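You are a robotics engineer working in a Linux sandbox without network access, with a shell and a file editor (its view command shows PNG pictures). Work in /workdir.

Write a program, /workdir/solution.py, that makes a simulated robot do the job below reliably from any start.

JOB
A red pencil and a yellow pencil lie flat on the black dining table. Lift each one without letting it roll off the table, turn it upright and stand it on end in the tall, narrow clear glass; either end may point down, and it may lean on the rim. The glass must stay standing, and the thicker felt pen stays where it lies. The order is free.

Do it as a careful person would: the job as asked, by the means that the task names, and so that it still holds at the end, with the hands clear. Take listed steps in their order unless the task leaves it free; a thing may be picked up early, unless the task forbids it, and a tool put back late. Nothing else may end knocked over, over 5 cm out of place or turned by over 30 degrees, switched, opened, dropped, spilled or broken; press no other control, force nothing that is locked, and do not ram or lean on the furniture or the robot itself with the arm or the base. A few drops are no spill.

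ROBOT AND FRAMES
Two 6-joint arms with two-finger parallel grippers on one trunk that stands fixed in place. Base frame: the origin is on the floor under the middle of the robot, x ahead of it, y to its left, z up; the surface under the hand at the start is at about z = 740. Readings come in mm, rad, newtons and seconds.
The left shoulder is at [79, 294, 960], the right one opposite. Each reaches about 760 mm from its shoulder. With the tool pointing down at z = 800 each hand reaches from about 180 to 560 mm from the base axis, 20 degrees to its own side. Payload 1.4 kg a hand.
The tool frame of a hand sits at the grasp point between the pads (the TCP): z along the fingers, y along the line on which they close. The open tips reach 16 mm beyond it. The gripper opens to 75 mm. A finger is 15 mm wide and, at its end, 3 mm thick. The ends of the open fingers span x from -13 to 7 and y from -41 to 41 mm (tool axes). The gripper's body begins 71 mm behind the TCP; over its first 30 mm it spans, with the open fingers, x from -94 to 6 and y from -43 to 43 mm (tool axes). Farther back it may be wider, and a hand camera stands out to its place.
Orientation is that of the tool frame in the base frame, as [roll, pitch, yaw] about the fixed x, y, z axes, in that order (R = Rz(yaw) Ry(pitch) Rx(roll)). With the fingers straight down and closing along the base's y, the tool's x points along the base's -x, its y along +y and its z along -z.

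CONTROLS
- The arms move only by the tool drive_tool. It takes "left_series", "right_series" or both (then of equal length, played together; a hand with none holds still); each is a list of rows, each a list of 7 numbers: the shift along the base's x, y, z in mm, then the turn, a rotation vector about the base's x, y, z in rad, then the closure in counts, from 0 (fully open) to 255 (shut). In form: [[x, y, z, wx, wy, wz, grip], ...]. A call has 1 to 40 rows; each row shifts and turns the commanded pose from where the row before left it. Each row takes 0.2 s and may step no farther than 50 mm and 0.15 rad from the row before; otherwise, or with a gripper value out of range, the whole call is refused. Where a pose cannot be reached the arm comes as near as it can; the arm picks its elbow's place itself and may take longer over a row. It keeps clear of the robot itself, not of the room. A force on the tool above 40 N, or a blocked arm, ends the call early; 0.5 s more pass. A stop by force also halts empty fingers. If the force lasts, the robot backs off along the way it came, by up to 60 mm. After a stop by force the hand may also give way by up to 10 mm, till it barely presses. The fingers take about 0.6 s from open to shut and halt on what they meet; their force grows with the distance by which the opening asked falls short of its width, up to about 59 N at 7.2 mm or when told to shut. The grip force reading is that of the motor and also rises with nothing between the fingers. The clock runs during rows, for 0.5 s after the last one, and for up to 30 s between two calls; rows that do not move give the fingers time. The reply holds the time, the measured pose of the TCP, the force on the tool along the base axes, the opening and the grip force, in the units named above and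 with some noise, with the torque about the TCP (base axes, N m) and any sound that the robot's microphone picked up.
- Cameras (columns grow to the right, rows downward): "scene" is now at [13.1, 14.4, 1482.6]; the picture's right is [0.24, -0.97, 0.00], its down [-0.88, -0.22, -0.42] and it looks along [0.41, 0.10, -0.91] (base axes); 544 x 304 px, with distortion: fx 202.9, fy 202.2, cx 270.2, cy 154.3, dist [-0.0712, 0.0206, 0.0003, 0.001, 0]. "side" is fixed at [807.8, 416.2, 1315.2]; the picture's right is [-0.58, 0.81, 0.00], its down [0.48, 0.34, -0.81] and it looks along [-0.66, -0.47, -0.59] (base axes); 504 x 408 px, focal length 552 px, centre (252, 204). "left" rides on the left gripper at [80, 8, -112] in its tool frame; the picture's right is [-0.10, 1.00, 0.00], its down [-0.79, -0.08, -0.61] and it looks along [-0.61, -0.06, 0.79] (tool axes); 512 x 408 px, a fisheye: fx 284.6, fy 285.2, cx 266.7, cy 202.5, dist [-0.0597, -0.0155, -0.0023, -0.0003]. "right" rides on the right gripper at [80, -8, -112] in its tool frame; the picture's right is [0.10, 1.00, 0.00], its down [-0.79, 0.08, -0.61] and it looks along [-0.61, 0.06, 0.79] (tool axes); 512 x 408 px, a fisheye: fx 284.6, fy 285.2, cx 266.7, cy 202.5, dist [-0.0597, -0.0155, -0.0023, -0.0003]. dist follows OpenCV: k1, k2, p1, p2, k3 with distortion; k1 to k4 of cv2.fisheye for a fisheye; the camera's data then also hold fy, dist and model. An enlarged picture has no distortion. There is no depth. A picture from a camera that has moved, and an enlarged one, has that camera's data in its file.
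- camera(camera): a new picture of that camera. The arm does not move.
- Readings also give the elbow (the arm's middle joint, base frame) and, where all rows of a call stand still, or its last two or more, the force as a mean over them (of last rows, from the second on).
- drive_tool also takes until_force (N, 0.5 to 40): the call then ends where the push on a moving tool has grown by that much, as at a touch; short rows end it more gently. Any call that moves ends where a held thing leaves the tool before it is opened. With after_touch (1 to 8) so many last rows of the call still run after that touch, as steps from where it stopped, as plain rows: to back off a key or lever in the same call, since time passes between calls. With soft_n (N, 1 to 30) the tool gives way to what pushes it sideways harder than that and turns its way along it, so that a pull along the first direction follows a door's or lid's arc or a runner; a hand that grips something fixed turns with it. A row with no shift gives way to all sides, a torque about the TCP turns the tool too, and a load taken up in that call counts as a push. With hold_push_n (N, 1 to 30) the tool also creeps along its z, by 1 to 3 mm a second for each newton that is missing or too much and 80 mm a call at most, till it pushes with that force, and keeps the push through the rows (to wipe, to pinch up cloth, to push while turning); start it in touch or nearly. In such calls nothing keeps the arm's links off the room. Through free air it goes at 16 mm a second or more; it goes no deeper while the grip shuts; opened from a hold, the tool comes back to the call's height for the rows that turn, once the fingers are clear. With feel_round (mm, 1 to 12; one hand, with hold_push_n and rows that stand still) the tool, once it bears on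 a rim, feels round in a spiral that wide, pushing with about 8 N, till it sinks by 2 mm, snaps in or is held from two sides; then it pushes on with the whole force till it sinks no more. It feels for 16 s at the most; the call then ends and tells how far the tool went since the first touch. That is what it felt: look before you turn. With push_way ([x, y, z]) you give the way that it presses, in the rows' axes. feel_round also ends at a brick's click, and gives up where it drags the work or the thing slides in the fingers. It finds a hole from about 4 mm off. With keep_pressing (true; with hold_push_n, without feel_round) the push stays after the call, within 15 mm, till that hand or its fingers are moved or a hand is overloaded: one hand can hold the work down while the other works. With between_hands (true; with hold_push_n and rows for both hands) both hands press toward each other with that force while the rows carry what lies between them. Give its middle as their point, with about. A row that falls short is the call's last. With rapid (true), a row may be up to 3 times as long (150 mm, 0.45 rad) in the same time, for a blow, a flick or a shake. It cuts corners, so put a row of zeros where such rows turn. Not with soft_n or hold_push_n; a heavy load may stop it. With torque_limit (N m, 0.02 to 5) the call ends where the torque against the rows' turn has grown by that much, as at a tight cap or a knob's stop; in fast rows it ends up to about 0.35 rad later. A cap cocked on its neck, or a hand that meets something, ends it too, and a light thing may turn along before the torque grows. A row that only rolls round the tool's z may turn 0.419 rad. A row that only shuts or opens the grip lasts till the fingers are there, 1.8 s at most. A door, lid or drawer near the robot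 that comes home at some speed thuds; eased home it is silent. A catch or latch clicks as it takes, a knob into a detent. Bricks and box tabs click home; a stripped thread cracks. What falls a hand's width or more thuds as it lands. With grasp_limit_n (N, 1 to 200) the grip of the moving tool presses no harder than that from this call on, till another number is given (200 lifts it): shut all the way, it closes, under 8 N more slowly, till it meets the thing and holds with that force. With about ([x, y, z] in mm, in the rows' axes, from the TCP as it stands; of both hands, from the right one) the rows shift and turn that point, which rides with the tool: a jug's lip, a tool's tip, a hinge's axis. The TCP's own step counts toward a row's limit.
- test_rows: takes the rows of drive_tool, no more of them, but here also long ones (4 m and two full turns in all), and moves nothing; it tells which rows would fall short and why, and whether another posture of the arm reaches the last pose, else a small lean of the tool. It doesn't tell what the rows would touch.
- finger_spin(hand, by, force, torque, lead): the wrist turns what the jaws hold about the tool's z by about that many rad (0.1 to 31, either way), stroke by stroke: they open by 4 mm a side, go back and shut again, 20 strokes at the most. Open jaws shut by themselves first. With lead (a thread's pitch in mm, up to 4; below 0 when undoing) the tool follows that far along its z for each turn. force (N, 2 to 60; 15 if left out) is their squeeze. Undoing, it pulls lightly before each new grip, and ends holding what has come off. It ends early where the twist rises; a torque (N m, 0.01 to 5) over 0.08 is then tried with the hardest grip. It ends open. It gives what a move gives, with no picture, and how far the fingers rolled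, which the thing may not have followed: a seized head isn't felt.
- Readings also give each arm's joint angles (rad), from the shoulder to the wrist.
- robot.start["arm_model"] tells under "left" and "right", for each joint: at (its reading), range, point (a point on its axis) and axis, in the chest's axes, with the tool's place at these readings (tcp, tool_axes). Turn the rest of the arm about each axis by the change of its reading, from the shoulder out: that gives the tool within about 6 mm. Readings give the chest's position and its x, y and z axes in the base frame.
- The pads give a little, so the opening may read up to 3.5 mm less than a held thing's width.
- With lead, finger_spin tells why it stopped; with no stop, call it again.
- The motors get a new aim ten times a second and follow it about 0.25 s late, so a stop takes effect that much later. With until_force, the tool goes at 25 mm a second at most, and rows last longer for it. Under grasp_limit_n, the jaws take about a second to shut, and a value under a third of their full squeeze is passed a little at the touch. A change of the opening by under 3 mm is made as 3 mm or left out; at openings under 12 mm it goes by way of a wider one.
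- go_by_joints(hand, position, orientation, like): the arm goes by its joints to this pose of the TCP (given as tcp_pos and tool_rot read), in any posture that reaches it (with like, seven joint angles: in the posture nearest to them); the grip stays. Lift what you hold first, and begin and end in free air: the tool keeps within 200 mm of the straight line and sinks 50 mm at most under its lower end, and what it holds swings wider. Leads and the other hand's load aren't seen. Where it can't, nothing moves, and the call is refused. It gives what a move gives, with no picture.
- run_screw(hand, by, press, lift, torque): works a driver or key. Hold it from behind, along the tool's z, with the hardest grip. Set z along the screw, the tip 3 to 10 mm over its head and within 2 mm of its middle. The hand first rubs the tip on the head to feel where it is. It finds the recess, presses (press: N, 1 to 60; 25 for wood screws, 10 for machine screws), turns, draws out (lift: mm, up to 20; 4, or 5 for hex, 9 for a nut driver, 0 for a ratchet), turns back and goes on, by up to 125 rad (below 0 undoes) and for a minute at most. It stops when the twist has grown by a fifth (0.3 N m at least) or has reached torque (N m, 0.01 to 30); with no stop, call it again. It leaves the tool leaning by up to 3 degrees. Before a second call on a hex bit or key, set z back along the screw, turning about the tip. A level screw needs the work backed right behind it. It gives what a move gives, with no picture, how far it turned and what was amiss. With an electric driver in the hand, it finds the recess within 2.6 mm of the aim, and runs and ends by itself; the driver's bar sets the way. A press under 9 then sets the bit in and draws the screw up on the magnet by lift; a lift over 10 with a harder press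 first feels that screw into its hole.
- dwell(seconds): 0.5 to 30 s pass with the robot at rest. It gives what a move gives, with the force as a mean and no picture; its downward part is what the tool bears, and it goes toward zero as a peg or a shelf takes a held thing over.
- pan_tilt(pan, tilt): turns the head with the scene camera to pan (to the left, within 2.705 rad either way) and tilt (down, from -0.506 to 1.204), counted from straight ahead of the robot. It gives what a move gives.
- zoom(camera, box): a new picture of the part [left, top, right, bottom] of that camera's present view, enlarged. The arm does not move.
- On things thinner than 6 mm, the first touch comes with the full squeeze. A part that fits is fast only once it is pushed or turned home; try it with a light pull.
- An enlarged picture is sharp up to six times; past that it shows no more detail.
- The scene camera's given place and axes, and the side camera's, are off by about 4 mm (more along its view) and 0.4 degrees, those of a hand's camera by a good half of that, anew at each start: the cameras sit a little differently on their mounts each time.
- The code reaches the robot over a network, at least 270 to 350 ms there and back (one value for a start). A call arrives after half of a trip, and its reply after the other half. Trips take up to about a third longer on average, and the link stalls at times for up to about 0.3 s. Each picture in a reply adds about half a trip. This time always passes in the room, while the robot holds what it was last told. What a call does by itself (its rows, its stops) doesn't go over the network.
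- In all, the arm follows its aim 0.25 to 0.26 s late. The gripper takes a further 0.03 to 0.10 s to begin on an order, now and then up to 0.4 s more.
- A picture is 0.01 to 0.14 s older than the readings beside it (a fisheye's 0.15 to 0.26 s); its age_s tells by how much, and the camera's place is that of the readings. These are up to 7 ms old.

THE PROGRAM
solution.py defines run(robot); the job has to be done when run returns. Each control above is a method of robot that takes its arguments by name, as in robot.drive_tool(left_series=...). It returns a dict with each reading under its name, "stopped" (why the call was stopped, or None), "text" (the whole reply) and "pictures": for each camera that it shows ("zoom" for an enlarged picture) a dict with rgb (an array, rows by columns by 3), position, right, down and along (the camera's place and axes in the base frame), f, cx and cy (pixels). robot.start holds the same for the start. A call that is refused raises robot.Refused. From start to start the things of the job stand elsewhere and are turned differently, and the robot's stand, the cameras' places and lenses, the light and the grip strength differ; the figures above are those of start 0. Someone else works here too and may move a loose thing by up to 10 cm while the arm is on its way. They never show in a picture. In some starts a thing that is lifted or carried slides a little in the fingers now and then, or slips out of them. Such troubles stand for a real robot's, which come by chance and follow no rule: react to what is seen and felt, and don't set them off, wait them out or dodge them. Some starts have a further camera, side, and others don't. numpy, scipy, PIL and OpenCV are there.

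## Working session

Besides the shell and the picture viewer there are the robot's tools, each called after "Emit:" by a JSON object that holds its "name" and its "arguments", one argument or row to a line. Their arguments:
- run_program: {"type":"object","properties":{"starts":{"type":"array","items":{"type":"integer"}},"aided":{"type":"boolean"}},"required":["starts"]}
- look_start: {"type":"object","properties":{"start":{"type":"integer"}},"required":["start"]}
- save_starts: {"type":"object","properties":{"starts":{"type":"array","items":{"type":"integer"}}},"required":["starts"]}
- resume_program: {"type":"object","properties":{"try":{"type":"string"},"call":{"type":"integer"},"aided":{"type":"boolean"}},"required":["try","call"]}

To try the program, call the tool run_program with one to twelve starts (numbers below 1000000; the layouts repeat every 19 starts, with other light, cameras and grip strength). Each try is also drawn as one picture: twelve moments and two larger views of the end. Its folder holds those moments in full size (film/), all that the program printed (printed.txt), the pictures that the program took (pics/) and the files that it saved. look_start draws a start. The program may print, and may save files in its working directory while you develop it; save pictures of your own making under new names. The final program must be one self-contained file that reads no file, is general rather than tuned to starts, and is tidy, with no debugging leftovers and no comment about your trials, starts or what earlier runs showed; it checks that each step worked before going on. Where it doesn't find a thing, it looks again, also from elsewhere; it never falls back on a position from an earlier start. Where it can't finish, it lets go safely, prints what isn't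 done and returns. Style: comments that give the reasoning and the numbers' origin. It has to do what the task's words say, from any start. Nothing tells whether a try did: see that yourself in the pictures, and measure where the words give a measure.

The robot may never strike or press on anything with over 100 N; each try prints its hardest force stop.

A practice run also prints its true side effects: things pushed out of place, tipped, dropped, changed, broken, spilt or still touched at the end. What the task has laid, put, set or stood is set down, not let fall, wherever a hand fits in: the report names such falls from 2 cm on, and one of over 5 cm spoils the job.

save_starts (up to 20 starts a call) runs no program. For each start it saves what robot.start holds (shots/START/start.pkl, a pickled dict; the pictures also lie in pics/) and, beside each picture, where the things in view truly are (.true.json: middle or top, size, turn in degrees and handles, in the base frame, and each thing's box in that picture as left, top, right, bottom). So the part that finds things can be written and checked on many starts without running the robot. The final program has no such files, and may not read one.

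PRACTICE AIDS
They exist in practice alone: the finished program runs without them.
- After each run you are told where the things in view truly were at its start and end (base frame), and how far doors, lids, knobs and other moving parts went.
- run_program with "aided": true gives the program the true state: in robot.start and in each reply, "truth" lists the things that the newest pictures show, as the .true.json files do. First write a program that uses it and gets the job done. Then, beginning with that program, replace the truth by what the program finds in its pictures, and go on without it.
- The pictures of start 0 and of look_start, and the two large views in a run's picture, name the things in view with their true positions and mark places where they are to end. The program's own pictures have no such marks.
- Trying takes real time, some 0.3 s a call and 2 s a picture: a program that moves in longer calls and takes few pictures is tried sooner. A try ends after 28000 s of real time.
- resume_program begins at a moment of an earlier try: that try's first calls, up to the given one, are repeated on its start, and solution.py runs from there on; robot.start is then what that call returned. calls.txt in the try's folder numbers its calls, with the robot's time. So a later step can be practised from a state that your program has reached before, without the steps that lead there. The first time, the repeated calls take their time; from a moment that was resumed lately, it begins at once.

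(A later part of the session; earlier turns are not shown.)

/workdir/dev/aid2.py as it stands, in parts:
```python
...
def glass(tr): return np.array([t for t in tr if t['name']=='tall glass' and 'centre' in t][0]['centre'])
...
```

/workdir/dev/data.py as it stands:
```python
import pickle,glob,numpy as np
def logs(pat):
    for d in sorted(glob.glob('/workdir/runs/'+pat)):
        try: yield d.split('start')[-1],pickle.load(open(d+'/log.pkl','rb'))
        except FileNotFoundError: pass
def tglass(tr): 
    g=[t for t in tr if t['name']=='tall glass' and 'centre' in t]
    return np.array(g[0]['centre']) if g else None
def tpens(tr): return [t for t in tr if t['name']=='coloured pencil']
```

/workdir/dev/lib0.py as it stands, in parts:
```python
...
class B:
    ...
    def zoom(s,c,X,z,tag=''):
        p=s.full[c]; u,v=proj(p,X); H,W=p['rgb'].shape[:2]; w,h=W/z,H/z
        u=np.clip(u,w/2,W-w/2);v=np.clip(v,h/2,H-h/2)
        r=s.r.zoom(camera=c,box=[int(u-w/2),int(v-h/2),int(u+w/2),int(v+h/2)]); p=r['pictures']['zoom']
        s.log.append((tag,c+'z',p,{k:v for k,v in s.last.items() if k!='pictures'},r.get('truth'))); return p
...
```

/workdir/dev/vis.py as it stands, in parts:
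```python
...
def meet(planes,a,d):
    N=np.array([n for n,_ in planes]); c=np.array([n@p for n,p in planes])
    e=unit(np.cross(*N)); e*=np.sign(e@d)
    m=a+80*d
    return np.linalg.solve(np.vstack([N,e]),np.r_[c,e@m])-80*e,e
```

```bash
cd /workdir; cat > dev/sol.py <<'EOF'
"""Stand a red and a yellow pencil on end in a tall glass.

The glass is only 28 mm shorter inside than a pencil, so each pencil is pinched close to one
end, turned upright low over the table and lowered in until it stands on the glass's floor.
The arms' readings are off by centimetres at that pose and the glass tips at a touch, so the
held pencil is measured against the glass in pairs of pictures from two places of the head.

Lengths are in mm and angles in rad, in the base frame unless a comment says otherwise.
"""
from collections import Counter
from dataclasses import dataclass
from itertools import product

import cv2
import numpy as np
from scipy.optimize import least_squares
from scipy.spatial import cKDTree
from scipy.spatial.transform import Rotation

UP = np.array([0.0, 0.0, 1.0])
HANDS = {"left": 1, "right": -1}    # the sign of y on each hand's side
COLOURS = ("yellow", "red")

# Sizes of the things, measured in enlarged pictures.
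TABLE = 740.0
LENGTH, RADIUS = 160.0, 4.0         # a six-sided pencil, 8 over its corners and 7 over its flats
LYING_Z = TABLE + 3.5               # the axis of a pencil that lies on a flat
RIM_Z, RIM_R = 879.5, 30.5          # the middle of the glass's rim bead
BEAD = 1.3                          # the bead's radius
FLOOR_Z, FLOOR_R = 749.0, 21.3      # the floor inside the glass
FOOT_R = 23.2                       # the glass's outside at the table

# The grip, in the tool frame. The pencil crosses the fingertips at PINCH, 75 degrees off the
# tool's z, its long part under the hand camera. With less, the gripper's body would come down
# on the table; with more, the wrist cannot bend far enough to hold the pencil upright.
SLANT = np.radians(75)
ALONG = np.array([np.sin(SLANT), 0.0, np.cos(SLANT)])
PINCH = np.array([0.0, 0.0, 14.0])
# How much of the pencil sticks out behind the pinch: the pads reach 10 back, and the
# sharpened cone is 20 long, so that their lowest corner still bears on the full thickness.
STUB = {"blunt": 15.0, "sharp": 25.0}
OPEN, LOOSE, SHUT = 170, 180, 255   # grip counts for gaps of 25, 22 and 0
SQUEEZE = 25                        # N; ample for a few grams, and harmless to wood

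# Heights of the pencil's lower end. The readings can be 30 off before it has been measured.
BESIDE_Z = TABLE + 60               # upright beside the glass
HOVER_Z = FLOOR_Z + LENGTH + 26     # over the glass, above the top of a pencil that is in it
CROSS_Z = HOVER_Z + 35              # on the way across
BESIDE = 115.0                      # from the glass's axis to where the pencil is turned upright
TRAVEL_Z = 1000.0                   # an empty hand at this height clears everything on the table
ROUNDS = 16                         # picks in all, for pencils that are moved away or slip out


class Setback(Exception):
    """A step did not work; the hand has to withdraw, and the table is looked at afresh."""


class Awkward(Setback):
    """A setback that the chosen grasp may be to blame for."""


# ---------------------------------------------------------------------------------- geometry

def unit(v):
    v = np.asarray(v, float)
    return v / np.maximum(np.linalg.norm(v, axis=-1, keepdims=True), 1e-9)


def heading(angle):
    return np.array([np.cos(angle), np.sin(angle), 0.0])


def bearing(v):
    return np.arctan2(v[1], v[0])


def angle_between(a, b):
    return np.arccos(np.clip(unit(a) @ unit(b), -1, 1))


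def limited(v, most):
    return v * min(1.0, most / max(np.linalg.norm(v), 1e-9))


def ring(radius, z, angles):
    angles = np.asarray(angles, float)
    return np.column_stack([radius * np.cos(angles), radius * np.sin(angles), z + 0 * angles])


def column(centre, radius, low, high):
    """Points that bound an upright cylinder."""
    angles = np.arange(8) * np.pi / 4
    return np.vstack([ring(radius, z, angles) for z in (low, high)]) + centre * [1, 1, 0]


def grid(x0, x1, y0, y1, step, z):
    x, y = np.meshgrid(np.arange(x0, x1, step), np.arange(y0, y1, step), indexing="ij")
    return np.stack([x, y, z + 0.0 * x], -1)


@dataclass
class Rod:
    """A pencil's axis: one end, and the direction to the other."""
    start: np.ndarray
    way: np.ndarray

    def at(self, s):
        return self.start + np.multiply.outer(s, self.way)

    def at_height(self, z):
        return self.at((z - self.start[2]) / self.way[2])

    def reversed(self):
        return Rod(self.at(LENGTH), -self.way)

    def distance(self, points):
        s = np.clip((points - self.start) @ self.way, 0, LENGTH)
        return np.linalg.norm(points - self.at(s), axis=-1)


def tool_axes(way, facing):
    """The tool's axes with the pencil along `way` and the fingers pointing toward `facing`."""
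    facing = unit(facing - (facing @ way) * way)
    x = np.sin(SLANT) * way - np.cos(SLANT) * facing
    z = np.cos(SLANT) * way + np.sin(SLANT) * facing
    return np.column_stack([x, np.cross(z, x), z])


def pinching(point, axes):
    """The pose (TCP, axes) that puts the pinch at a point."""
    return point - axes @ PINCH, axes


def raised(pose, height):
    return pose[0] + height * UP, pose[1]


def step_between(a, b):
    """The shift and the rotation vector that lead from one pose to another."""
    return np.r_[b[0] - a[0], Rotation.from_matrix(b[1] @ a[1].T).as_rotvec()]


def finger_points(gap, spacing):
    """The fingers' outline in the tool frame, from close-up pictures of the gripper."""
    points = []
    for z in np.arange(16, -72, -spacing):
        back = np.interp(z, [-40, -27, 16], [-94, -50, -6])
        half = min(gap / 2 + 3 + 0.37 * (16 - z), 43)
        points += product(np.linspace(back, 6, 2 + int((6 - back) / 12)),
                          np.linspace(-half, half, 7), [z])
    return np.array(points)


def hand_points():
    """The whole hand in the tool frame: fingers, body, motor and wrist, camera and its stalk."""
    boxes = [(-94, 6, 43, -101, -71), (-85, -5, 40, -280, -101),
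             (74, 102, 22, -136, -108), (-5, 74, 14, -140, -120)]
    points = [point for x0, x1, half, z0, z1 in boxes for point in product(
        *(np.linspace(a, b, 2 + int((b - a) / 18)) for a, b in ((x0, x1), (-half, half), (z0, z1))))]
    return np.vstack([finger_points(25, 7), points])


HAND = hand_points()
FINGERTIPS = np.array([point for point in finger_points(22, 3) if point[0] > -20])


# ---------------------------------------------------------------------------------- pictures

class View:
    """A picture with its camera; `mount` is the camera's shift and turn in its own axes."""

    def __init__(self, picture, mount=np.zeros(6)):
        axes = np.column_stack([unit(picture[name]) for name in ("right", "down", "along")])
        self.picture = picture
        self.rgb = np.asarray(picture["rgb"])
        self.place = picture["position"] + axes @ mount[:3]
        self.axes = axes @ Rotation.from_rotvec(mount[3:]).as_matrix()
        self.focal = np.array([picture["f"], picture.get("fy", picture["f"])])
        # The centre is counted from the picture's corner, half a pixel before the first pixel.
        self.centre = np.array([picture["cx"], picture["cy"]]) - 0.5
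        self.size = np.array(self.rgb.shape[1::-1])

    def pixel(self, points):
        local = (points - self.place) @ self.axes
        off_axis = np.maximum(np.hypot(local[..., 0], local[..., 1]), 1e-9)
        k = self.picture.get("dist", [0, 0])
        if self.picture.get("model") == "fisheye":
            r = np.arctan2(off_axis, local[..., 2])
            r = r * (1 + k[0] * r**2 + k[1] * r**4 + k[2] * r**6 + k[3] * r**8)
        else:
            r = off_axis / np.maximum(local[..., 2], 1e-3)
            r = r * (1 + k[0] * r**2 + k[1] * r**4)
        return self.centre + self.focal * local[..., :2] * (r / off_axis)[..., None]

    def on_level(self, rays, z):
        """Where lines of sight meet the height z."""
        return self.place + rays * (z - self.place[2]) / rays[..., 2:]

    def on_table(self, pixels):
        """The table's points at pixels of an enlarged, hence undistorted, picture."""
        xy = (pixels - self.centre) / self.focal
        return self.on_level(np.column_stack([xy, np.ones(len(xy))]) @ self.axes.T, TABLE)

    def sample(self, points, image=None):
        """The picture, or an image made from it, at points in space; NaN outside the view."""
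        image = np.asarray(self.rgb if image is None else image, np.float32)
        pixels = self.pixel(points).reshape(-1, 2).astype(np.float32)
        count = len(pixels)
        rows = np.pad(pixels, ((0, -count % 512), (0, 0))).reshape(-1, 512, 2)
        values = cv2.remap(image, rows, None, cv2.INTER_LINEAR, borderValue=(np.nan,) * 4)
        depth = image.shape[2:]
        return values.reshape((-1,) + depth)[:count].reshape(points.shape[:-1] + depth)

    def shade(self, blur):
        """Log brightness, in which contrasts do not depend on the exposure."""
        return cv2.GaussianBlur(np.log(self.rgb.mean(2) + 8), (0, 0), blur)


def paint(rgb, colour):
    """How surely each sample has a pencil's colour, from 0 to 1.

    Most samples show the neutral table, which gives the white balance. The hue is 0 for pure
    red and 1 for pure yellow; the pencils are saturated above 0.5, the wooden floor to 0.35.
    """
    seen = rgb[np.isfinite(rgb[..., 0])]
    grey = np.median(seen, 0) + 10 if len(seen) else np.ones(3)
    r, g, b = np.moveaxis(np.nan_to_num(rgb) * np.clip(grey.mean() / grey, 0.8, 1.25), -1, 0)
    hue = (g - b) / np.maximum(r - b, 1)
    fits = hue < 0.4 if colour == "red" else (hue > 0.55) & (hue < 1.25)
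    return (np.clip(((r - b) / (r + 25) - 0.2) / 0.3, 0, 1) * fits).astype(np.float32)


def strip(view, rod, along, sideways):
    """The picture resampled in mm along and across a rod, and the direction across."""
    across = unit(np.cross(rod.way, rod.at(LENGTH / 2) - view.place))
    return view.sample(rod.at(along)[:, None] + np.outer(sideways, across)), across


def trace(view, guess, colour, reach):
    """A rod that the view shows on the pencil's centre line, within `reach` of a guess."""
    s = np.arange(-reach, LENGTH + reach)
    middle = LENGTH / 2

    # Roughly: the straight band, at up to 35 degrees to the guess, that holds the most colour.
    t = np.arange(-reach - 25.0, reach + 25)
    rgb, across = strip(view, guess, s, t)
    weight = paint(rgb, colour) * np.nan_to_num(rgb[..., 0]) / 255
    bands = []
    for slope in np.arange(-0.7, 0.7, 0.015):
        shear = np.array([[1, slope, -slope * (middle + reach)], [0, 1, 0]])
        sheared = cv2.warpAffine(weight, shear, weight.shape[::-1],
                                 flags=cv2.INTER_LINEAR | cv2.WARP_INVERSE_MAP)
        sums = np.convolve(sheared.sum(0), np.ones(7), "same")[25:-25]
        bands.append((sums.max(), slope, t[25 + sums.argmax()]))
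    _, slope, offset = max(bands)
    way = unit(guess.way + slope * across)
    rough = Rod(guess.at(middle) + offset * across - middle * way, way)

    # Finely: a flat that catches the light turns white, so the colour's middle can be 2 off.
    # Each row gets a rising and a falling edge one pencil's width apart instead, in a mix
    # of channels in which every flat is brighter than the table.
    step = 0.2
    t = np.arange(-12, 12.01, step)
    rgb, across = strip(view, rough, s, np.r_[t, 13:40, -40:-13])
    coloured = paint(rgb, colour)[:, np.flatnonzero(np.abs(t) < 3)].max(1) > 0.6
    level = rgb[:, :len(t)] @ ([1, -0.6, 0] if colour == "red" else [1, 0, 0])
    level = cv2.GaussianBlur(np.sqrt(np.maximum(level, 0)), (9, 5), sigmaX=1.5, sigmaY=1)
    rise = np.nan_to_num(np.gradient(level, axis=1))
    widths = np.arange(round(6.6 / step), round(9.8 / step))
    left = np.arange(len(t) - widths[-1])[:, None]
    centres = t[left] + widths * step / 2
    pairs = np.sqrt(rise[:, left].clip(0) * (-rise[:, left + widths]).clip(0))
    pairs = (pairs * (np.abs(centres) < 3.5)).reshape(len(s), -1)
    best = pairs.argmax(1)
    strength, centre, width = pairs.max(1), centres.ravel()[best], widths[best % len(widths)]
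    if coloured.sum() < 30:
        return None
    good = coloured & (strength > 0.4 * np.percentile(strength[coloured], 75))
    if good.sum() < 30:
        return None
    good &= np.abs(width - np.median(width[good])) * step < 0.9

    def misfit(line, scale=1.0):
        return (line[0] + line[1] * s[good] / LENGTH - centre[good]) / scale

    line = np.zeros(2)
    for scale in (1.0, 0.15):
        line = least_squares(misfit, line, loss="cauchy", args=(scale,)).x
    if (np.abs(misfit(line)) < 0.4).sum() < 30:
        return None
    return Rod(rough.start + line[0] * across, unit(LENGTH * way + line[1] * across))


def extent(view, rod, colour):
    """Where the pencil's colour begins and ends along a rod, in its longest unbroken run."""
    s = np.arange(-70, LENGTH + 70, 0.5)
    rgb, _ = strip(view, rod, s, np.arange(-30, 30.1, 0.5))
    on = np.flatnonzero(paint(rgb, colour)[:, 57:64].max(1) > 0.4)    # the middle 3 mm
    if not len(on):
        return None
    # Gaps of up to 6 are bridged: the glass's rim may cross the pencil.
    run = max(np.split(on, np.flatnonzero(np.diff(on) > 12) + 1), key=len)
    return s[run[0]] - 0.25, s[run[-1]] + 0.25


def overshoot(view, point, way, end):
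    """How far an end seems to reach past itself: a blunt end's edge, seen aslant, does."""
    if end == "sharp":
        return 0.0
    return 3.7 * abs(1 / np.tan(max(angle_between(way, point - view.place), 0.3)))


def trace_lying(view, guess, colour, reach, z=LYING_Z):
    """A pencil that lies at height z: a rod from its first end, and the length that shows."""
    seen = trace(view, guess, colour, reach)
    if seen is None:
        return None, 0.0
    a, b = view.on_level(seen.at(np.array([0, LENGTH / 2])) - view.place, z)
    rod = Rod(a, unit(b - a))
    ends = extent(view, rod, colour)
    if ends is None:
        return None, 0.0
    return Rod(rod.at(ends[0]), rod.way), ends[1] - ends[0]


def trace_upright(views, guess, colour, reach):
    """An upright pencil's axis: where the planes through it and the two cameras meet."""
    normals = []
    for view in views:
        seen = trace(view, guess, colour, reach)
        if seen is None:
            return None
        normals.append(unit(np.cross(seen.start - view.place, seen.way)))
    way = unit(np.cross(*normals))
    way = way * np.sign(way @ guess.way)
    if way @ guess.way < 0.8:
        return None
    sides = [normal @ view.place for normal, view in zip(normals, views)]
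    start = np.linalg.solve([*normals, way], [*sides, way @ guess.start])
    return Rod(start, way)


def lower_end(views, rod, colour, end):
    """How far along a downward rod the pencil ends, or None if no view shows that end free."""
    found = []
    for view in views:
        ends = extent(view, rod, colour)
        if ends is None:
            continue
        # The other pencil, or the picture's border, may cut it short.
        rgb, _ = strip(view, rod, ends[1] + np.arange(1.0, 6), np.arange(-40.0, 41))
        other = next(name for name in COLOURS if name != colour)
        if np.isfinite(rgb[:, 38:43]).all() and paint(rgb, other)[:, 38:43].mean() < 0.2:
            found.append(ends[1] - overshoot(view, rod.at(ends[1]), rod.way, end))
    if not found:
        return None
    return np.mean(found) if np.ptp(found) < 5 else max(found)


def blunt_end_first(view, rod, length):
    """The lying pencil from its blunt end, which fills more of its width than the cone does."""
    def bulk(s):
        red = strip(view, rod, s, np.arange(-9.0, 9.1))[0][..., 0]
        return np.nansum(red[:, 6:13]) - 3.5 * np.nansum(red[:, [0, -1]])

    rod = Rod(rod.at((length - LENGTH) / 2), rod.way)
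    near = np.arange(3.0, 10)
    return rod if bulk(near) > bulk(LENGTH - near) else rod.reversed()


def fit_glass(view, guess, reach):
    """The glass's place near a guess, and how well its outline fits there (0 to 1).

    Pairs of points straddle its edges: the rim is a light band, the side walls are dark,
    the floor is lighter than the wall behind it, and the foot is darker than the table.
    """
    to_camera = (view.place - guess)[:2]
    near = bearing(to_camera)
    taper = (RIM_R + 1 - FOOT_R) / (RIM_Z - TABLE)
    # The side walls show where the line of sight is a tangent to the cone.
    tangent = np.arccos(min((FOOT_R + taper * (view.place[2] - TABLE)) / np.hypot(*to_camera), 1))
    round_, arc = np.arange(48) * np.pi / 24, np.linspace(-1.3, 1.3, 16)
    z = np.linspace(TABLE + 15, RIM_Z - 20, 20)
    wall = FOOT_R + taper * (z - TABLE)
    edges = [(RIM_R, RIM_R - 2.2, RIM_Z, round_), (RIM_R, RIM_R + 2.2, RIM_Z, round_),
             (wall + 0.3, wall - 1.7, z, np.full(len(z), near + tangent)),
             (wall + 0.3, wall - 1.7, z, np.full(len(z), near - tangent)),
             (FLOOR_R - 1, FLOOR_R + 1, FLOOR_Z, near + np.pi + arc),
             (FOOT_R + 1, FOOT_R - 1, TABLE, near + arc)]
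    light = np.vstack([ring(r, height, angles) for r, _, height, angles in edges])
    dark = np.vstack([ring(r, height, angles) for _, r, height, angles in edges])
    shade = view.shade(0.6)
    place = guess
    for span, step in ((reach, 1.0), (1.5, 0.2)):
        places = (place * [1, 1, 0] + grid(-span, span, -span, span, step, 0)).reshape(-1, 1, 3)
        contrast = view.sample(places + light, shade) - view.sample(places + dark, shade)
        scores = np.nan_to_num(np.tanh(contrast / 0.12)).mean(1)
        place = places[scores.argmax(), 0]
    return place, scores.max()


class Overview:
    """One picture of the whole table, laid out as a map."""
    AREA = (150, 850, -520, 520)    # as far as the hands reach
    CELL = 2.0

    def __init__(self, view):
        self.view = view
        self.points = grid(*self.AREA, self.CELL, LYING_Z)
        self.rgb = view.sample(self.points)
        self.right, self.left = self.side_edges()
        y = self.points[..., 1]
        self.inside = np.isfinite(self.rgb[..., 0]) & (y > self.right + 6) & (y < self.left - 6)

    def side_edges(self):
        """The table's right and left edge: the innermost steps that run on for half its length."""
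        shade = cv2.blur(np.log(self.rgb + 8), (1, 9))
        step = np.abs(shade[:, 4:] - shade[:, :-4]).max(2)
        seen = np.isfinite(step)
        share = (np.nan_to_num(step) > 0.25).sum(0) / np.maximum(seen.sum(0), 100)
        y = self.points[0, 2:-2, 1]
        edges = y[share > 0.5]
        return (edges[edges < 0].max(initial=self.AREA[2]) - self.CELL,
                edges[edges > 0].min(initial=self.AREA[3]) + self.CELL)

    def glass_guesses(self):
        """The likeliest places of the glass, which tints the table behind it green."""
        rgb = cv2.GaussianBlur(self.view.rgb.astype(np.float32), (0, 0), 1.2)
        tint = np.log((rgb[..., 1] + 4) / (rgb[..., 0] + 4))
        tint = tint - np.nanmedian(self.view.sample(self.points[self.inside], tint))
        tint = np.clip(tint, -0.03, 0.15)
        places = (self.points * [1, 1, 0])[::2, ::2][self.inside[::2, ::2]]

        def mean_tint(sideways):
            offsets = np.array(list(product([0], sideways, range(745, 850, 15))))
            return np.nan_to_num(self.view.sample(places[:, None] + offsets, tint)).mean(1)

        scores = mean_tint([-18, -9, 0, 9, 18]) - np.maximum(mean_tint([-40]), mean_tint([40]))
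        for _ in range(4):
            best = places[scores.argmax()]
            scores[np.linalg.norm(places - best, axis=1) < 35] = -1
            yield best

    def pencil_guesses(self, colour):
        """Thin, straight streaks of a colour on the table, the nearest to full length first."""
        mask = ((paint(self.rgb, colour) > 0.5) & self.inside).astype(np.uint8)
        count, labels = cv2.connectedComponents(cv2.dilate(mask, np.ones((5, 5))))
        found = []
        for label in range(1, count):
            points = self.points[(labels == label) & (mask > 0)]
            if len(points) < 25:
                continue
            centre = points.mean(0)
            axes = np.linalg.svd(points - centre, full_matrices=False)[2]
            along, across = axes[:2] @ (points - centre).T
            if np.ptp(along) > 60 and across.std() < 6:
                start = centre + (along.min() + along.max() - LENGTH) / 2 * axes[0]
                found.append((abs(np.ptp(along) - LENGTH), Rod(start, axes[0])))
        return [rod for _, rod in sorted(found, key=lambda pair: pair[0])[:3]]

    def clutter(self):
        """Points on the tops of whatever lies bright on the dark table, like the felt pen."""
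        value = np.nan_to_num(self.rgb).max(2).astype(np.uint8)
        bright = (value.astype(int) - cv2.medianBlur(value, 25) > 60) & self.inside
        count, labels, stats, _ = cv2.connectedComponentsWithStats(bright.astype(np.uint8))
        large = stats[:, cv2.CC_STAT_AREA] * self.CELL**2 > 300    # glints are smaller
        return self.points[bright & large[labels]] + 6 * UP        # the pen is 11 thick


def table_matches(a, b, centre):
    """Pairs of pixels at which two views show the same spot of the table's mottling."""
    points = grid(centre[0] - 230, centre[0] + 230, centre[1] - 230, centre[1] + 230, 1.0, TABLE)
    maps = []
    for view in (a, b):
        shade = view.sample(points, view.shade(0.3))
        detail = cv2.GaussianBlur(shade, (0, 0), 1.2) - cv2.GaussianBlur(shade, (25, 25), 6)
        maps.append(np.nan_to_num(np.tanh(detail / 0.15)))
    half, reach = 24, 26    # patches of 5 cm; the mount's error shifts them by up to 2 cm
    wide = half + reach
    pairs = []
    for i, j in product(range(wide, len(points) - wide, 18), repeat=2):
        patch = maps[0][i - half:i + half + 1, j - half:j + half + 1]
        if (patch == 0).any():
            continue
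        fit = cv2.matchTemplate(maps[1][i - wide:i + wide + 1, j - wide:j + wide + 1], patch,
                                cv2.TM_CCOEFF_NORMED)
        u, v = np.unravel_index(fit.argmax(), fit.shape)
        if fit[u, v] < 0.7 or min(u, v) == 0 or max(u, v) == 2 * reach:
            continue
        # The top of a parabola through the peak gives fractions of a millimetre.
        fine = [0.5 * (f[0] - f[2]) / min(f[0] - 2 * f[1] + f[2], -1e-6)
                for f in (fit[u - 1:u + 2, v], fit[u, v - 1:v + 2])]
        shift = [u - reach + fine[0], v - reach + fine[1], 0]
        pairs.append([a.pixel(points[i, j]), b.pixel(points[i, j] + shift)])
    return np.reshape(pairs, (-1, 2, 2))


def fit_mount(views, centre):
    """The head camera's error on its mount, from views of the table at different pans.

    The stated 4 mm and 0.4 degrees would spoil a depth from two such views by centimetres.
    """
    spread = np.array([3, 3, 5, 0.007, 0.007, 0.007])
    pairs = [(i, j, table_matches(views[i], views[j], centre))
             for i in range(len(views)) for j in range(i)]

    def misfit(error, scale):
        moved = [View(view.picture, error * spread) for view in views]
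        gaps = [moved[i].on_table(pixels[:, 0]) - moved[j].on_table(pixels[:, 1])
                for i, j, pixels in pairs]
        return np.r_[np.vstack(gaps)[:, :2].ravel() / scale, 0.5 * error]

    error = np.zeros(6)
    for scale in (3.0, 1.0, 0.3):
        error = least_squares(misfit, error, loss="cauchy", args=(scale,)).x
    return error * spread


# ------------------------------------------------------------------------------------- robot

class Rig:
    """The robot's controls, in poses (TCP, axes) and in points to look at."""

    def __init__(self, robot):
        self.robot = robot
        self.readings = robot.start
        self.aim = {hand: self.pose(hand) for hand in HANDS}
        self.grip = dict.fromkeys(HANDS, 0)
        self.lens = robot.start["pictures"]["scene"]
        self.head = tuple(robot.start["head pan, tilt"])
        self.neck = self.lens["position"] - self.head_camera(*self.head)["position"]
        self.mount = np.zeros(6)

    def pose(self, hand):
        turn = Rotation.from_euler("xyz", self.readings[hand + "_tool_rot"])
        return np.array(self.readings[hand + "_tcp_pos"], float), turn.as_matrix()

    def holds(self, hand):
        """A pencil keeps the shut fingers 5.4 to 7 apart; empty ones read 0."""
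        return self.grip[hand] == SHUT and 3.5 < self.readings[hand + "_gripper_width"] < 9.5

    def drive(self, hand, poses, grip=None, stride=30.0, wait=1, **options):
        """Go through poses in rows of at most `stride` and 0.12 rad, then rest `wait` rows."""
        if grip is not None:
            self.grip[hand] = grip
        rows = []
        for pose in poses:
            step = step_between(self.aim[hand], pose)
            count = int(max(np.linalg.norm(step[:3]) / stride, np.linalg.norm(step[3:]) / 0.12)) + 1
            rows += [[*(step / count).tolist(), self.grip[hand]]] * count
            self.aim[hand] = pose
        rows += [[0.0] * 6 + [self.grip[hand]]] * wait
        for first in range(0, len(rows), 40):
            self.readings = self.robot.drive_tool(
                **{hand + "_series": rows[first:first + 40]}, **options)
            if self.readings["stopped"]:
                self.aim[hand] = self.pose(hand)
                raise Setback(self.readings["stopped"])

    def steer(self, hand, pose, stride=12.0):
        """Go to where the readings give a pose.

        Friction holds the arm some mm off its aim. That lag stays the same as long as the hand
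        goes on downward, so it is added to the aim.
        """
        lag = step_between(self.pose(hand), self.aim[hand])
        turn = Rotation.from_rotvec(limited(lag[3:], 0.04)).as_matrix()
        self.drive(hand, [(pose[0] + limited(lag[:3], 15), turn @ pose[1])], stride=stride)

    def reaches(self, hand, poses):
        steps = map(step_between, [self.aim[hand], *poses], poses)
        rows = [[*step.tolist(), self.grip[hand]] for step in steps]
        try:
            return f"{hand} hand would fall short" not in self.robot.test_rows(
                **{hand + "_series": rows})
        except self.robot.Refused:
            return False

    @staticmethod
    def head_camera(pan, tilt):
        """The scene camera from the neck; the offsets fit its stated places as the head turns."""
        along = np.cos(tilt) * heading(pan) - np.sin(tilt) * UP
        right = heading(pan - np.pi / 2)
        down = np.cross(along, right)
        return dict(along=along, right=right, down=down,
                    position=3.5 * heading(pan) - 20.7 * down + 92 * along)

    def head_view(self, head):
        """The geometry that the scene camera would have at a pan and tilt."""
        camera = self.head_camera(*head)
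        return View({**self.lens, **camera, "position": self.neck + camera["position"]})

    def widest_pair(self, points):
        """Two head poses that keep the points in view and set the camera farthest apart.

        The camera sits ahead of the pan axis, which gives some 120 between its two places.
        """
        fitting = []
        for head in product(np.arange(-1.4, 1.41, 0.05), np.arange(0.5, 1.2, 0.05)):
            view = self.head_view(head)
            pixels = view.pixel(points)
            if (pixels > 4).all() and (pixels < view.size - 4).all():
                fitting.append((view.place[1], head))
        return [max(fitting)[1], min(fitting)[1]]

    def look(self, head, points):
        """An enlarged picture of the points from a head pose."""
        if head != self.head:
            self.readings = self.robot.pan_tilt(pan=float(head[0]), tilt=float(head[1]))
            self.head = head
        view = self.head_view(head)
        pixels = view.pixel(points)
        low = np.clip(pixels.min(0) - 3, 0, view.size - 24)
        high = np.clip(pixels.max(0) + 3, low + 24, view.size)
        reply = self.robot.zoom(camera="scene", box=[int(v) for v in (*low, *high)])
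        return View(reply["pictures"]["zoom"], self.mount)

    def look_twice(self, heads, points):
        """The points from both head poses, beginning with the one that the head is in."""
        return [self.look(head, points) for head in sorted(heads, key=lambda h: h != self.head)]

    def hand_view(self, hand):
        return View(self.robot.camera(camera=hand)["pictures"][hand])


# ------------------------------------------------------------------------------------- plans

@dataclass
class Stand:
    """How a pencil is to stand in the glass when the fingers open."""
    foot: np.ndarray    # its lower end, from the point under the glass's axis at z = 0
    axes: np.ndarray    # the tool's true axes
    score: float


def facing_glass(glass, hand, swing):
    """The fingers' direction at the glass: `swing` off the line of sight, to leave it free."""
    return heading(bearing(glass) - HANDS[hand] * swing)


def choose_stand(glass, hand, swings, stub, other):
    """The stance with the most room to the glass and to the pencil that is in it, if any.

    The pencil leans a few degrees, so that it sinks against the rim on a known side. The first
    one leans away from the robot and stands on that side too, which leaves the near half of
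    the floor to the second and keeps its top from under either hand.
    """
    best = None
    for swing in swings:
        facing = facing_glass(glass, hand, swing)
        if other is None:
            away = heading(bearing(glass) - HANDS[hand] * np.radians(25))
            choices = [(6 * away, 18 * away)]
        else:
            angles = np.arange(12) * np.pi / 6
            feet = np.vstack([ring(radius, 0, angles) for radius in (7, 10, 12.5)])
            choices = [(foot, foot + lean) for foot in feet for lean in ring(9, 0, angles)]
        for foot, mouth in choices:
            rod = Rod(foot + FLOOR_Z * UP, unit(mouth - foot + (RIM_Z - FLOOR_Z) * UP))
            axes = tool_axes(-rod.way, facing)
            room = min(FLOOR_R - np.hypot(*foot[:2]), RIM_R - 3 - np.hypot(*mouth[:2])) - RADIUS
            # Where the fingers would come within 5 of the rim, they stop that much higher.
            fingers = rod.at(LENGTH - stub) + (FINGERTIPS - PINCH) @ axes.T
            over_rim = np.abs(np.hypot(fingers[:, 0], fingers[:, 1]) - RIM_R) < 3
            rise = max(RIM_Z + BEAD + 5 - fingers[over_rim, 2].min(), 0.0)
            if other is not None:
                # The pencil comes straight down, so it sweeps from the plumb line to its lean.
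                s = np.arange(0, LENGTH, 8.0)
                swept = np.vstack([rod.at(s), rod.start + np.outer(s, UP)])
                room = min(room, other.distance(swept + glass).min() - 2 * RADIUS + 1)
                # The other's top stands higher than the fingers and must stay 6 from them.
                tops = other.at(np.array([0.85, 0.92, 1]) * LENGTH) - glass
                aside = np.linalg.norm(fingers[:, None, :2] - tops[:, :2], axis=2).min(1)
                under = fingers[aside < RADIUS + 6, 2]
                rise = max(rise, tops[-1, 2] + 5 - under.min(initial=np.inf))
            # Leaning away from the hand, it falls clear of the fingers.
            score = min(room, 8) - 0.5 * rise + 15 * rod.way @ facing - abs(swing - swings[0]) * 3
            if best is None or score > best.score:
                best = Stand(rod.start + rise * UP, axes, score)
    return best


@dataclass
class Grasp:
    """A way to take a lying pencil and to turn it upright beside the glass."""
    colour: str
    hand: str
    end: str        # the end that is held
    rod: Rod        # from that end
    stub: float
    swing: float    # see facing_glass
    lift: float     # the pencil's height over the table as it begins to turn

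    def pinch_pose(self):
        return pinching(self.rod.at(self.stub), tool_axes(self.rod.way, -UP))

    def carry_poses(self, glass):
        """Up a little, then round and upright, with the free end kept low: a slip falls short."""
        facing = facing_glass(glass, self.hand, self.swing)
        # Bearings from 0 to 2 pi make the pencil swing by the robot's side, as the wrist can.
        first, last = bearing(self.rod.way) % (2 * np.pi), bearing(-facing) % (2 * np.pi)
        poses = [raised(self.pinch_pose(), self.lift)]
        for share in np.linspace(0.1, 1, 10):
            out, pitch = heading(first + share * (last - first)), share * np.pi / 2
            way = np.cos(pitch) * out - np.sin(pitch) * UP
            middle = (1 - share) * self.rod.at(LENGTH / 2) + share * (glass - BESIDE * facing)
            tip = middle + LENGTH / 2 * way
            tip[2] = max(LYING_Z + self.lift, TABLE + share * (BESIDE_Z - TABLE))
            axes = tool_axes(way, -np.sin(pitch) * out - np.cos(pitch) * UP)
            poses.append(pinching(tip - (LENGTH - self.stub) * way, axes))
        return poses


def room_to_glass(points, glass, filled):
    """The least distance from points to the glass, or to the pencil that sticks out of it."""
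    top = FLOOR_Z + LENGTH if filled else RIM_Z + BEAD
    radius = np.interp(points[:, 2], [TABLE, RIM_Z, RIM_Z + 30], [FOOT_R, RIM_R + BEAD, RIM_R + 8])
    aside = np.linalg.norm((points - glass)[:, :2], axis=1) - radius
    above = points[:, 2] - top
    return np.where(above > 0, np.hypot(aside.clip(0), above), aside).min()


def grasp_cost(grasp, glass, filled, overview, clutter):
    """What speaks against a grasp, about 1 for a slight drawback; None if it would collide."""
    def hand_at(pose):
        return pose[0] + HAND @ pose[1].T

    pose = grasp.pinch_pose()
    descent = np.vstack([hand_at(raised(pose, height)) for height in range(0, 180, 20)])
    room = room_to_glass(descent, glass, filled)
    carry = grasp.carry_poses(glass)
    pencil = PINCH + np.outer(np.linspace(0, LENGTH, 17) - grasp.stub, ALONG)
    lying_room = room_to_glass(grasp.rod.at(np.linspace(0, LENGTH, 17)), glass, filled)
    for index, (tcp, axes) in enumerate(carry):
        # The readings' error grows as the wrist turns. A pencil that lies close to the glass
        # only has to come no closer.
        doubt = 1.5 * index
        pencil_room = room_to_glass(tcp + pencil @ axes.T, glass, filled) + max(20 - lying_room, 0)
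        room = min(room, pencil_room - doubt,
                   room_to_glass(hand_at((tcp, axes)), glass, filled) - doubt)

    others = clutter[grasp.rod.distance(clutter - 6 * UP) > RADIUS + 4]
    finger_room = cKDTree(others).query(hand_at(pose))[0].min() if len(others) else np.inf
    if room < 5 or finger_room < 1.5:
        return None
    # Beyond the table's sides, chair backs and what lies on the chairs rise above its top.
    swept = np.vstack([hand_at(p) for p in (pose, *carry)])
    y = swept[swept[:, 2] < TABLE + 70, 1]
    overhang = max(y.max() - overview.left, overview.right - y.min())
    return ((max(28 - room, 0) / 5)**2 + (max(9 - finger_room, 0) / 2)**2
            + (max(overhang - 20, 0) / 12)**2
            + 2 * (grasp.end == "sharp")                # leaves the fingers less room at the rim
            + 3 * (HANDS[grasp.hand] * (grasp.rod.at(LENGTH / 2) - glass)[1] < 0)    # reaches across
            + grasp.lift / 50)


class Held:
    """A pencil in the fingers, in the tool frame as the readings give it.

    This takes up both the readings' error and any slide of the pencil.
    """

    def __init__(self, grasp):
        self.grasp = grasp
        self.local = Rod(PINCH - grasp.stub * ALONG, ALONG)
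        self.lower = "sharp" if grasp.end == "blunt" else "blunt"

    def rod(self, pose):
        return Rod(pose[0] + pose[1] @ self.local.start, pose[1] @ self.local.way)

    def tip(self, pose):
        return self.rod(pose).at(LENGTH)

    def seen_at(self, rod, pose):
        self.local = Rod((rod.start - pose[0]) @ pose[1], rod.way @ pose[1])

    def pose_for(self, tip, axes):
        """The reading at which the pencil's lower end is at `tip` and the tool truly has `axes`."""
        error = Rotation.align_vectors([self.local.way], [ALONG])[0].as_matrix()
        read = axes @ error.T
        return tip - read @ self.local.at(LENGTH), read


# --------------------------------------------------------------------------------------- job

class Job:
    # Head poses for the table: the first shows all of it, the others are for a second look.
    OVERVIEWS = ((0.0, 1.0), (0.5, 0.95), (-0.5, 0.95), (0.0, 0.75))
    SWINGS = tuple(np.radians([60, 80]))

    def __init__(self, robot):
        self.rig = Rig(robot)
        self.glass = None       # the point under the glass's axis at z = 0
        self.heads = None       # the two head poses for measuring near the glass
        self.standing = {}      # the pencils in the glass, as rods from the floor up
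        self.failures = Counter()

    def do(self):
        """Returns the colours of the pencils that are not seen standing in the glass."""
        for hand in HANDS:
            self.park(hand)
        self.calibrate()
        for round_ in range(ROUNDS + 1):
            overview, lying = self.take_stock()
            grasp = self.choose_grasp(overview, lying) if round_ < ROUNDS else None
            if grasp is None:
                break
            try:
                self.pick(grasp)
                self.stand(Held(grasp))
            except Setback as setback:
                print(f"{grasp.colour} pencil: {setback}")
                self.failures[grasp.colour, grasp.hand, grasp.end] += isinstance(setback, Awkward)
                self.lay_back(grasp)
            self.park(grasp.hand)

    # ------------------------------------------------------------------------------- looking

    def overviews(self):
        x0, x1, y0, y1 = Overview.AREA
        area = np.array(list(product((x0 + 50, x1), (y0 + 100, y1 - 100), [TABLE])))
        for head in self.OVERVIEWS:
            yield Overview(self.rig.look(head, area))

    def find_glass(self):
        """Search the table for the glass; returns the overview that showed it."""
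        for overview in self.overviews():
            for guess in overview.glass_guesses():
                view = self.rig.look(self.rig.head, column(guess, 55, TABLE, RIM_Z))
                place, score = fit_glass(view, guess, 28)
                # The glass scores 0.6 to 0.9, less with pencils in it; the bare table under 0.3.
                if score > 0.42:
                    self.glass = place
                    sides = [facing_glass(place, hand, self.SWINGS[0]) for hand in HANDS]
                    self.heads = self.rig.widest_pair(np.vstack(
                        [column(place, 36, TABLE, HOVER_Z + 100)]
                        + [column(place - BESIDE * side, 15, BESIDE_Z - 20, BESIDE_Z + 110)
                           for side in sides]))
                    return overview
        raise Setback("no standing glass is to be seen")

    def follow_glass(self, views, reach=14):
        """Bring the glass's place up to date; False if it is no longer about there."""
        (a, score_a), (b, score_b) = (fit_glass(view, self.glass, reach) for view in views)
        if min(score_a, score_b) < 0.3 or np.linalg.norm(a - b) > 3:
            return False
        self.glass = (a + b) / 2
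        return True

    def look_at_glass(self):
        return self.rig.look_twice(self.heads, column(self.glass, 50, TABLE, FLOOR_Z + LENGTH))

    def calibrate(self):
        """Find the head camera's mount error; both views must then agree on the glass's place."""
        for radius in (170, 120, 220):
            self.rig.mount = np.zeros(6)
            views = [self.find_glass().view]
            views += self.rig.look_twice(self.heads, column(self.glass, radius, TABLE, TABLE))
            self.rig.mount = fit_mount(views, self.glass)
            if self.follow_glass(self.look_at_glass(), reach=25):
                return
        raise Setback("the views of the glass do not agree")

    def in_glass(self, views, colour):
        """The pencil's rod from the floor up, if it runs from the glass's floor through its mouth."""
        rod = trace_upright(views, Rod(self.glass + FLOOR_Z * UP, UP), colour, 30)
        if rod is None:
            return None
        foot, mouth = rod.at_height(FLOOR_Z), rod.at_height(RIM_Z)
        off = [np.hypot(*(point - self.glass)[:2]) for point in (foot, mouth)]
        return Rod(foot, rod.way) if off[0] < FLOOR_R + 4 and off[1] < RIM_R + 4 else None

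    def on_table(self, overview, colour):
        """The lying pencil's rod from its blunt end, checked in an enlarged picture."""
        for guess in overview.pencil_guesses(colour):
            if guess.distance(self.glass + LYING_Z * UP) < FOOT_R - 3:
                continue    # nothing lies there: that is a pencil in the glass, seen from above
            ends = guess.at(np.array([-10, LENGTH + 10]))
            view = self.rig.look(self.rig.head,
                                 np.vstack([column(end, 25, TABLE, TABLE) for end in ends]))
            rod, length = trace_lying(view, guess, colour, 30)
            if abs(length - LENGTH) < 10:
                return blunt_end_first(view, rod, length)
        return None

    def take_stock(self):
        """See where each pencil is; returns an overview and the rods of those on the table."""
        views = self.look_at_glass()
        if not self.follow_glass(views):
            self.find_glass()
            views = self.look_at_glass()
            self.follow_glass(views)
        found = {colour: self.in_glass(views, colour) for colour in COLOURS}
        self.standing = {colour: rod for colour, rod in found.items() if rod is not None}
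        lying, first = {}, None
        for overview in self.overviews():
            first = first or overview
            for colour in COLOURS:
                if colour not in lying and colour not in self.standing:
                    rod = self.on_table(overview, colour)
                    if rod is not None:
                        lying[colour] = rod
            if len(lying) + len(self.standing) == len(COLOURS):
                break
        return first, lying

    def other(self, colour):
        return next((rod for name, rod in self.standing.items() if name != colour), None)

    # ------------------------------------------------------------------------------ planning

    def choose_grasp(self, overview, lying):
        """The best grasp whose whole way the arm reaches, for the first pencil that has one."""
        clutter = overview.clutter()
        for colour, rod in lying.items():
            options = []
            for hand, end, swing in product(HANDS, STUB, self.SWINGS):
                stand = choose_stand(self.glass, hand, [swing], STUB[end], self.other(colour))
                for lift in (40, 110, 190):
                    grasp = Grasp(colour, hand, end, rod if end == "blunt" else rod.reversed(),
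                                  STUB[end], swing, lift)
                    cost = grasp_cost(grasp, self.glass, bool(self.standing), overview, clutter)
                    if cost is not None:
                        cost += 3 * (swing - self.SWINGS[0]) - stand.score / 2
                        options.append((cost + 4 * self.failures[colour, hand, end], grasp, stand))
            for _, grasp, stand in sorted(options, key=lambda option: option[0]):
                pose, carry = grasp.pinch_pose(), grasp.carry_poses(self.glass)
                foot = self.glass + stand.foot
                low = Held(grasp).pose_for(foot - 10 * UP, stand.axes)
                way = [raised(pose, TRAVEL_Z - pose[0][2]), pose, *carry,
                       raised(low, CROSS_Z + 15 - FLOOR_Z), low]
                if self.rig.reaches(grasp.hand, way):
                    return grasp
            print(f"{colour} pencil: no hand gets at it with room to spare")
        return None

    # ------------------------------------------------------------------------------- picking

    def park(self, hand):
        """Straight up, then aside with the fingers down, out of the head's view of the table."""
        tcp, axes = self.rig.aim[hand]
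        aside = np.array([300.0, 300.0 * HANDS[hand], TRAVEL_Z]), np.diag([-1.0, 1.0, -1.0])
        for pose in (raised((tcp, axes), max(TRAVEL_Z - tcp[2], 0)), aside):
            try:
                self.rig.drive(hand, [pose], wait=0)
            except Setback as setback:
                print(f"{hand} hand: {setback}")

    def sight_lying(self, grasp, z=LYING_Z):
        """Bring the grasp's rod up to date from the hand's camera, which shares the hand's error."""
        view = self.rig.hand_view(grasp.hand)
        guess = Rod(np.r_[grasp.rod.start[:2], z], grasp.rod.way)
        rod, length = trace_lying(view, guess, grasp.colour, 30, z)
        # The readings' error makes it seem up to 15 and 7 degrees off; beyond that it has moved.
        if (length < 50 or np.linalg.norm(rod.start - guess.start) > 24
                or angle_between(rod.way, guess.way) > 0.2):
            raise Setback("it is no longer where it was")
        start = rod.at(overshoot(view, rod.start, rod.way, grasp.end))
        grasp.rod = Rod(np.r_[start[:2], LYING_Z], rod.way)

    def touch_table(self, hand, pose):
        """From 12 above a pose, step down until the readings fall 3.5 behind: about 4 N."""
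        rig = self.rig
        rig.steer(hand, raised(pose, 12))
        free_lag = rig.pose(hand)[0][2] - rig.aim[hand][0][2]
        for _ in range(14):
            rig.drive(hand, [raised(rig.aim[hand], -3)])
            lag = rig.pose(hand)[0][2] - rig.aim[hand][0][2]
            # Friction alone takes up to 5 before a hand that has risen starts down again.
            if lag > max(free_lag, 4) + 3.5:
                return
        raise Awkward("the fingers do not find the table")

    def pick(self, grasp):
        rig, hand = self.rig, grasp.hand
        pose = grasp.pinch_pose()
        rig.drive(hand, [raised(pose, TRAVEL_Z - pose[0][2]), raised(pose, 70)], grip=OPEN)
        self.sight_lying(grasp)
        for _ in range(4):
            rig.steer(hand, raised(grasp.pinch_pose(), 28))
            self.sight_lying(grasp)
            self.touch_table(hand, grasp.pinch_pose())
            # With the fingertips on the table, the pinch is at the pencil's height.
            tcp, axes = rig.pose(hand)
            pinch = tcp + axes @ PINCH
            if pinch[2] > LYING_Z + 16:
                raise Awkward("the hand is held up above the table")
            self.sight_lying(grasp, pinch[2])
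            off = pinch - grasp.rod.at(grasp.stub)
            # The open fingers leave 8 on each side of the pencil.
            if abs(off @ grasp.rod.way) < 2.5 and abs(np.cross(off, grasp.rod.way)[2]) < 5:
                break
            rig.drive(hand, [raised(rig.aim[hand], 60)])
        else:
            raise Awkward("the fingers do not come down beside it")
        rig.drive(hand, [], grip=SHUT, wait=5, grasp_limit_n=SQUEEZE)
        if not rig.holds(hand):
            raise Awkward("the fingers have missed it")
        grasp.stub += off @ grasp.rod.way
        carry = grasp.carry_poses(self.glass)
        rig.drive(hand, carry[:1], stride=12)
        self.check_grip(hand)
        rig.drive(hand, carry[1:], stride=20)

    def check_grip(self, hand):
        if not self.rig.holds(hand):
            raise Setback("it has slipped out of the fingers")

    def lay_back(self, grasp):
        """Let go safely: a pencil that is still held is laid down where it was taken."""
        rig, hand = self.rig, grasp.hand
        try:
            if rig.holds(hand):
                carry = grasp.carry_poses(self.glass)
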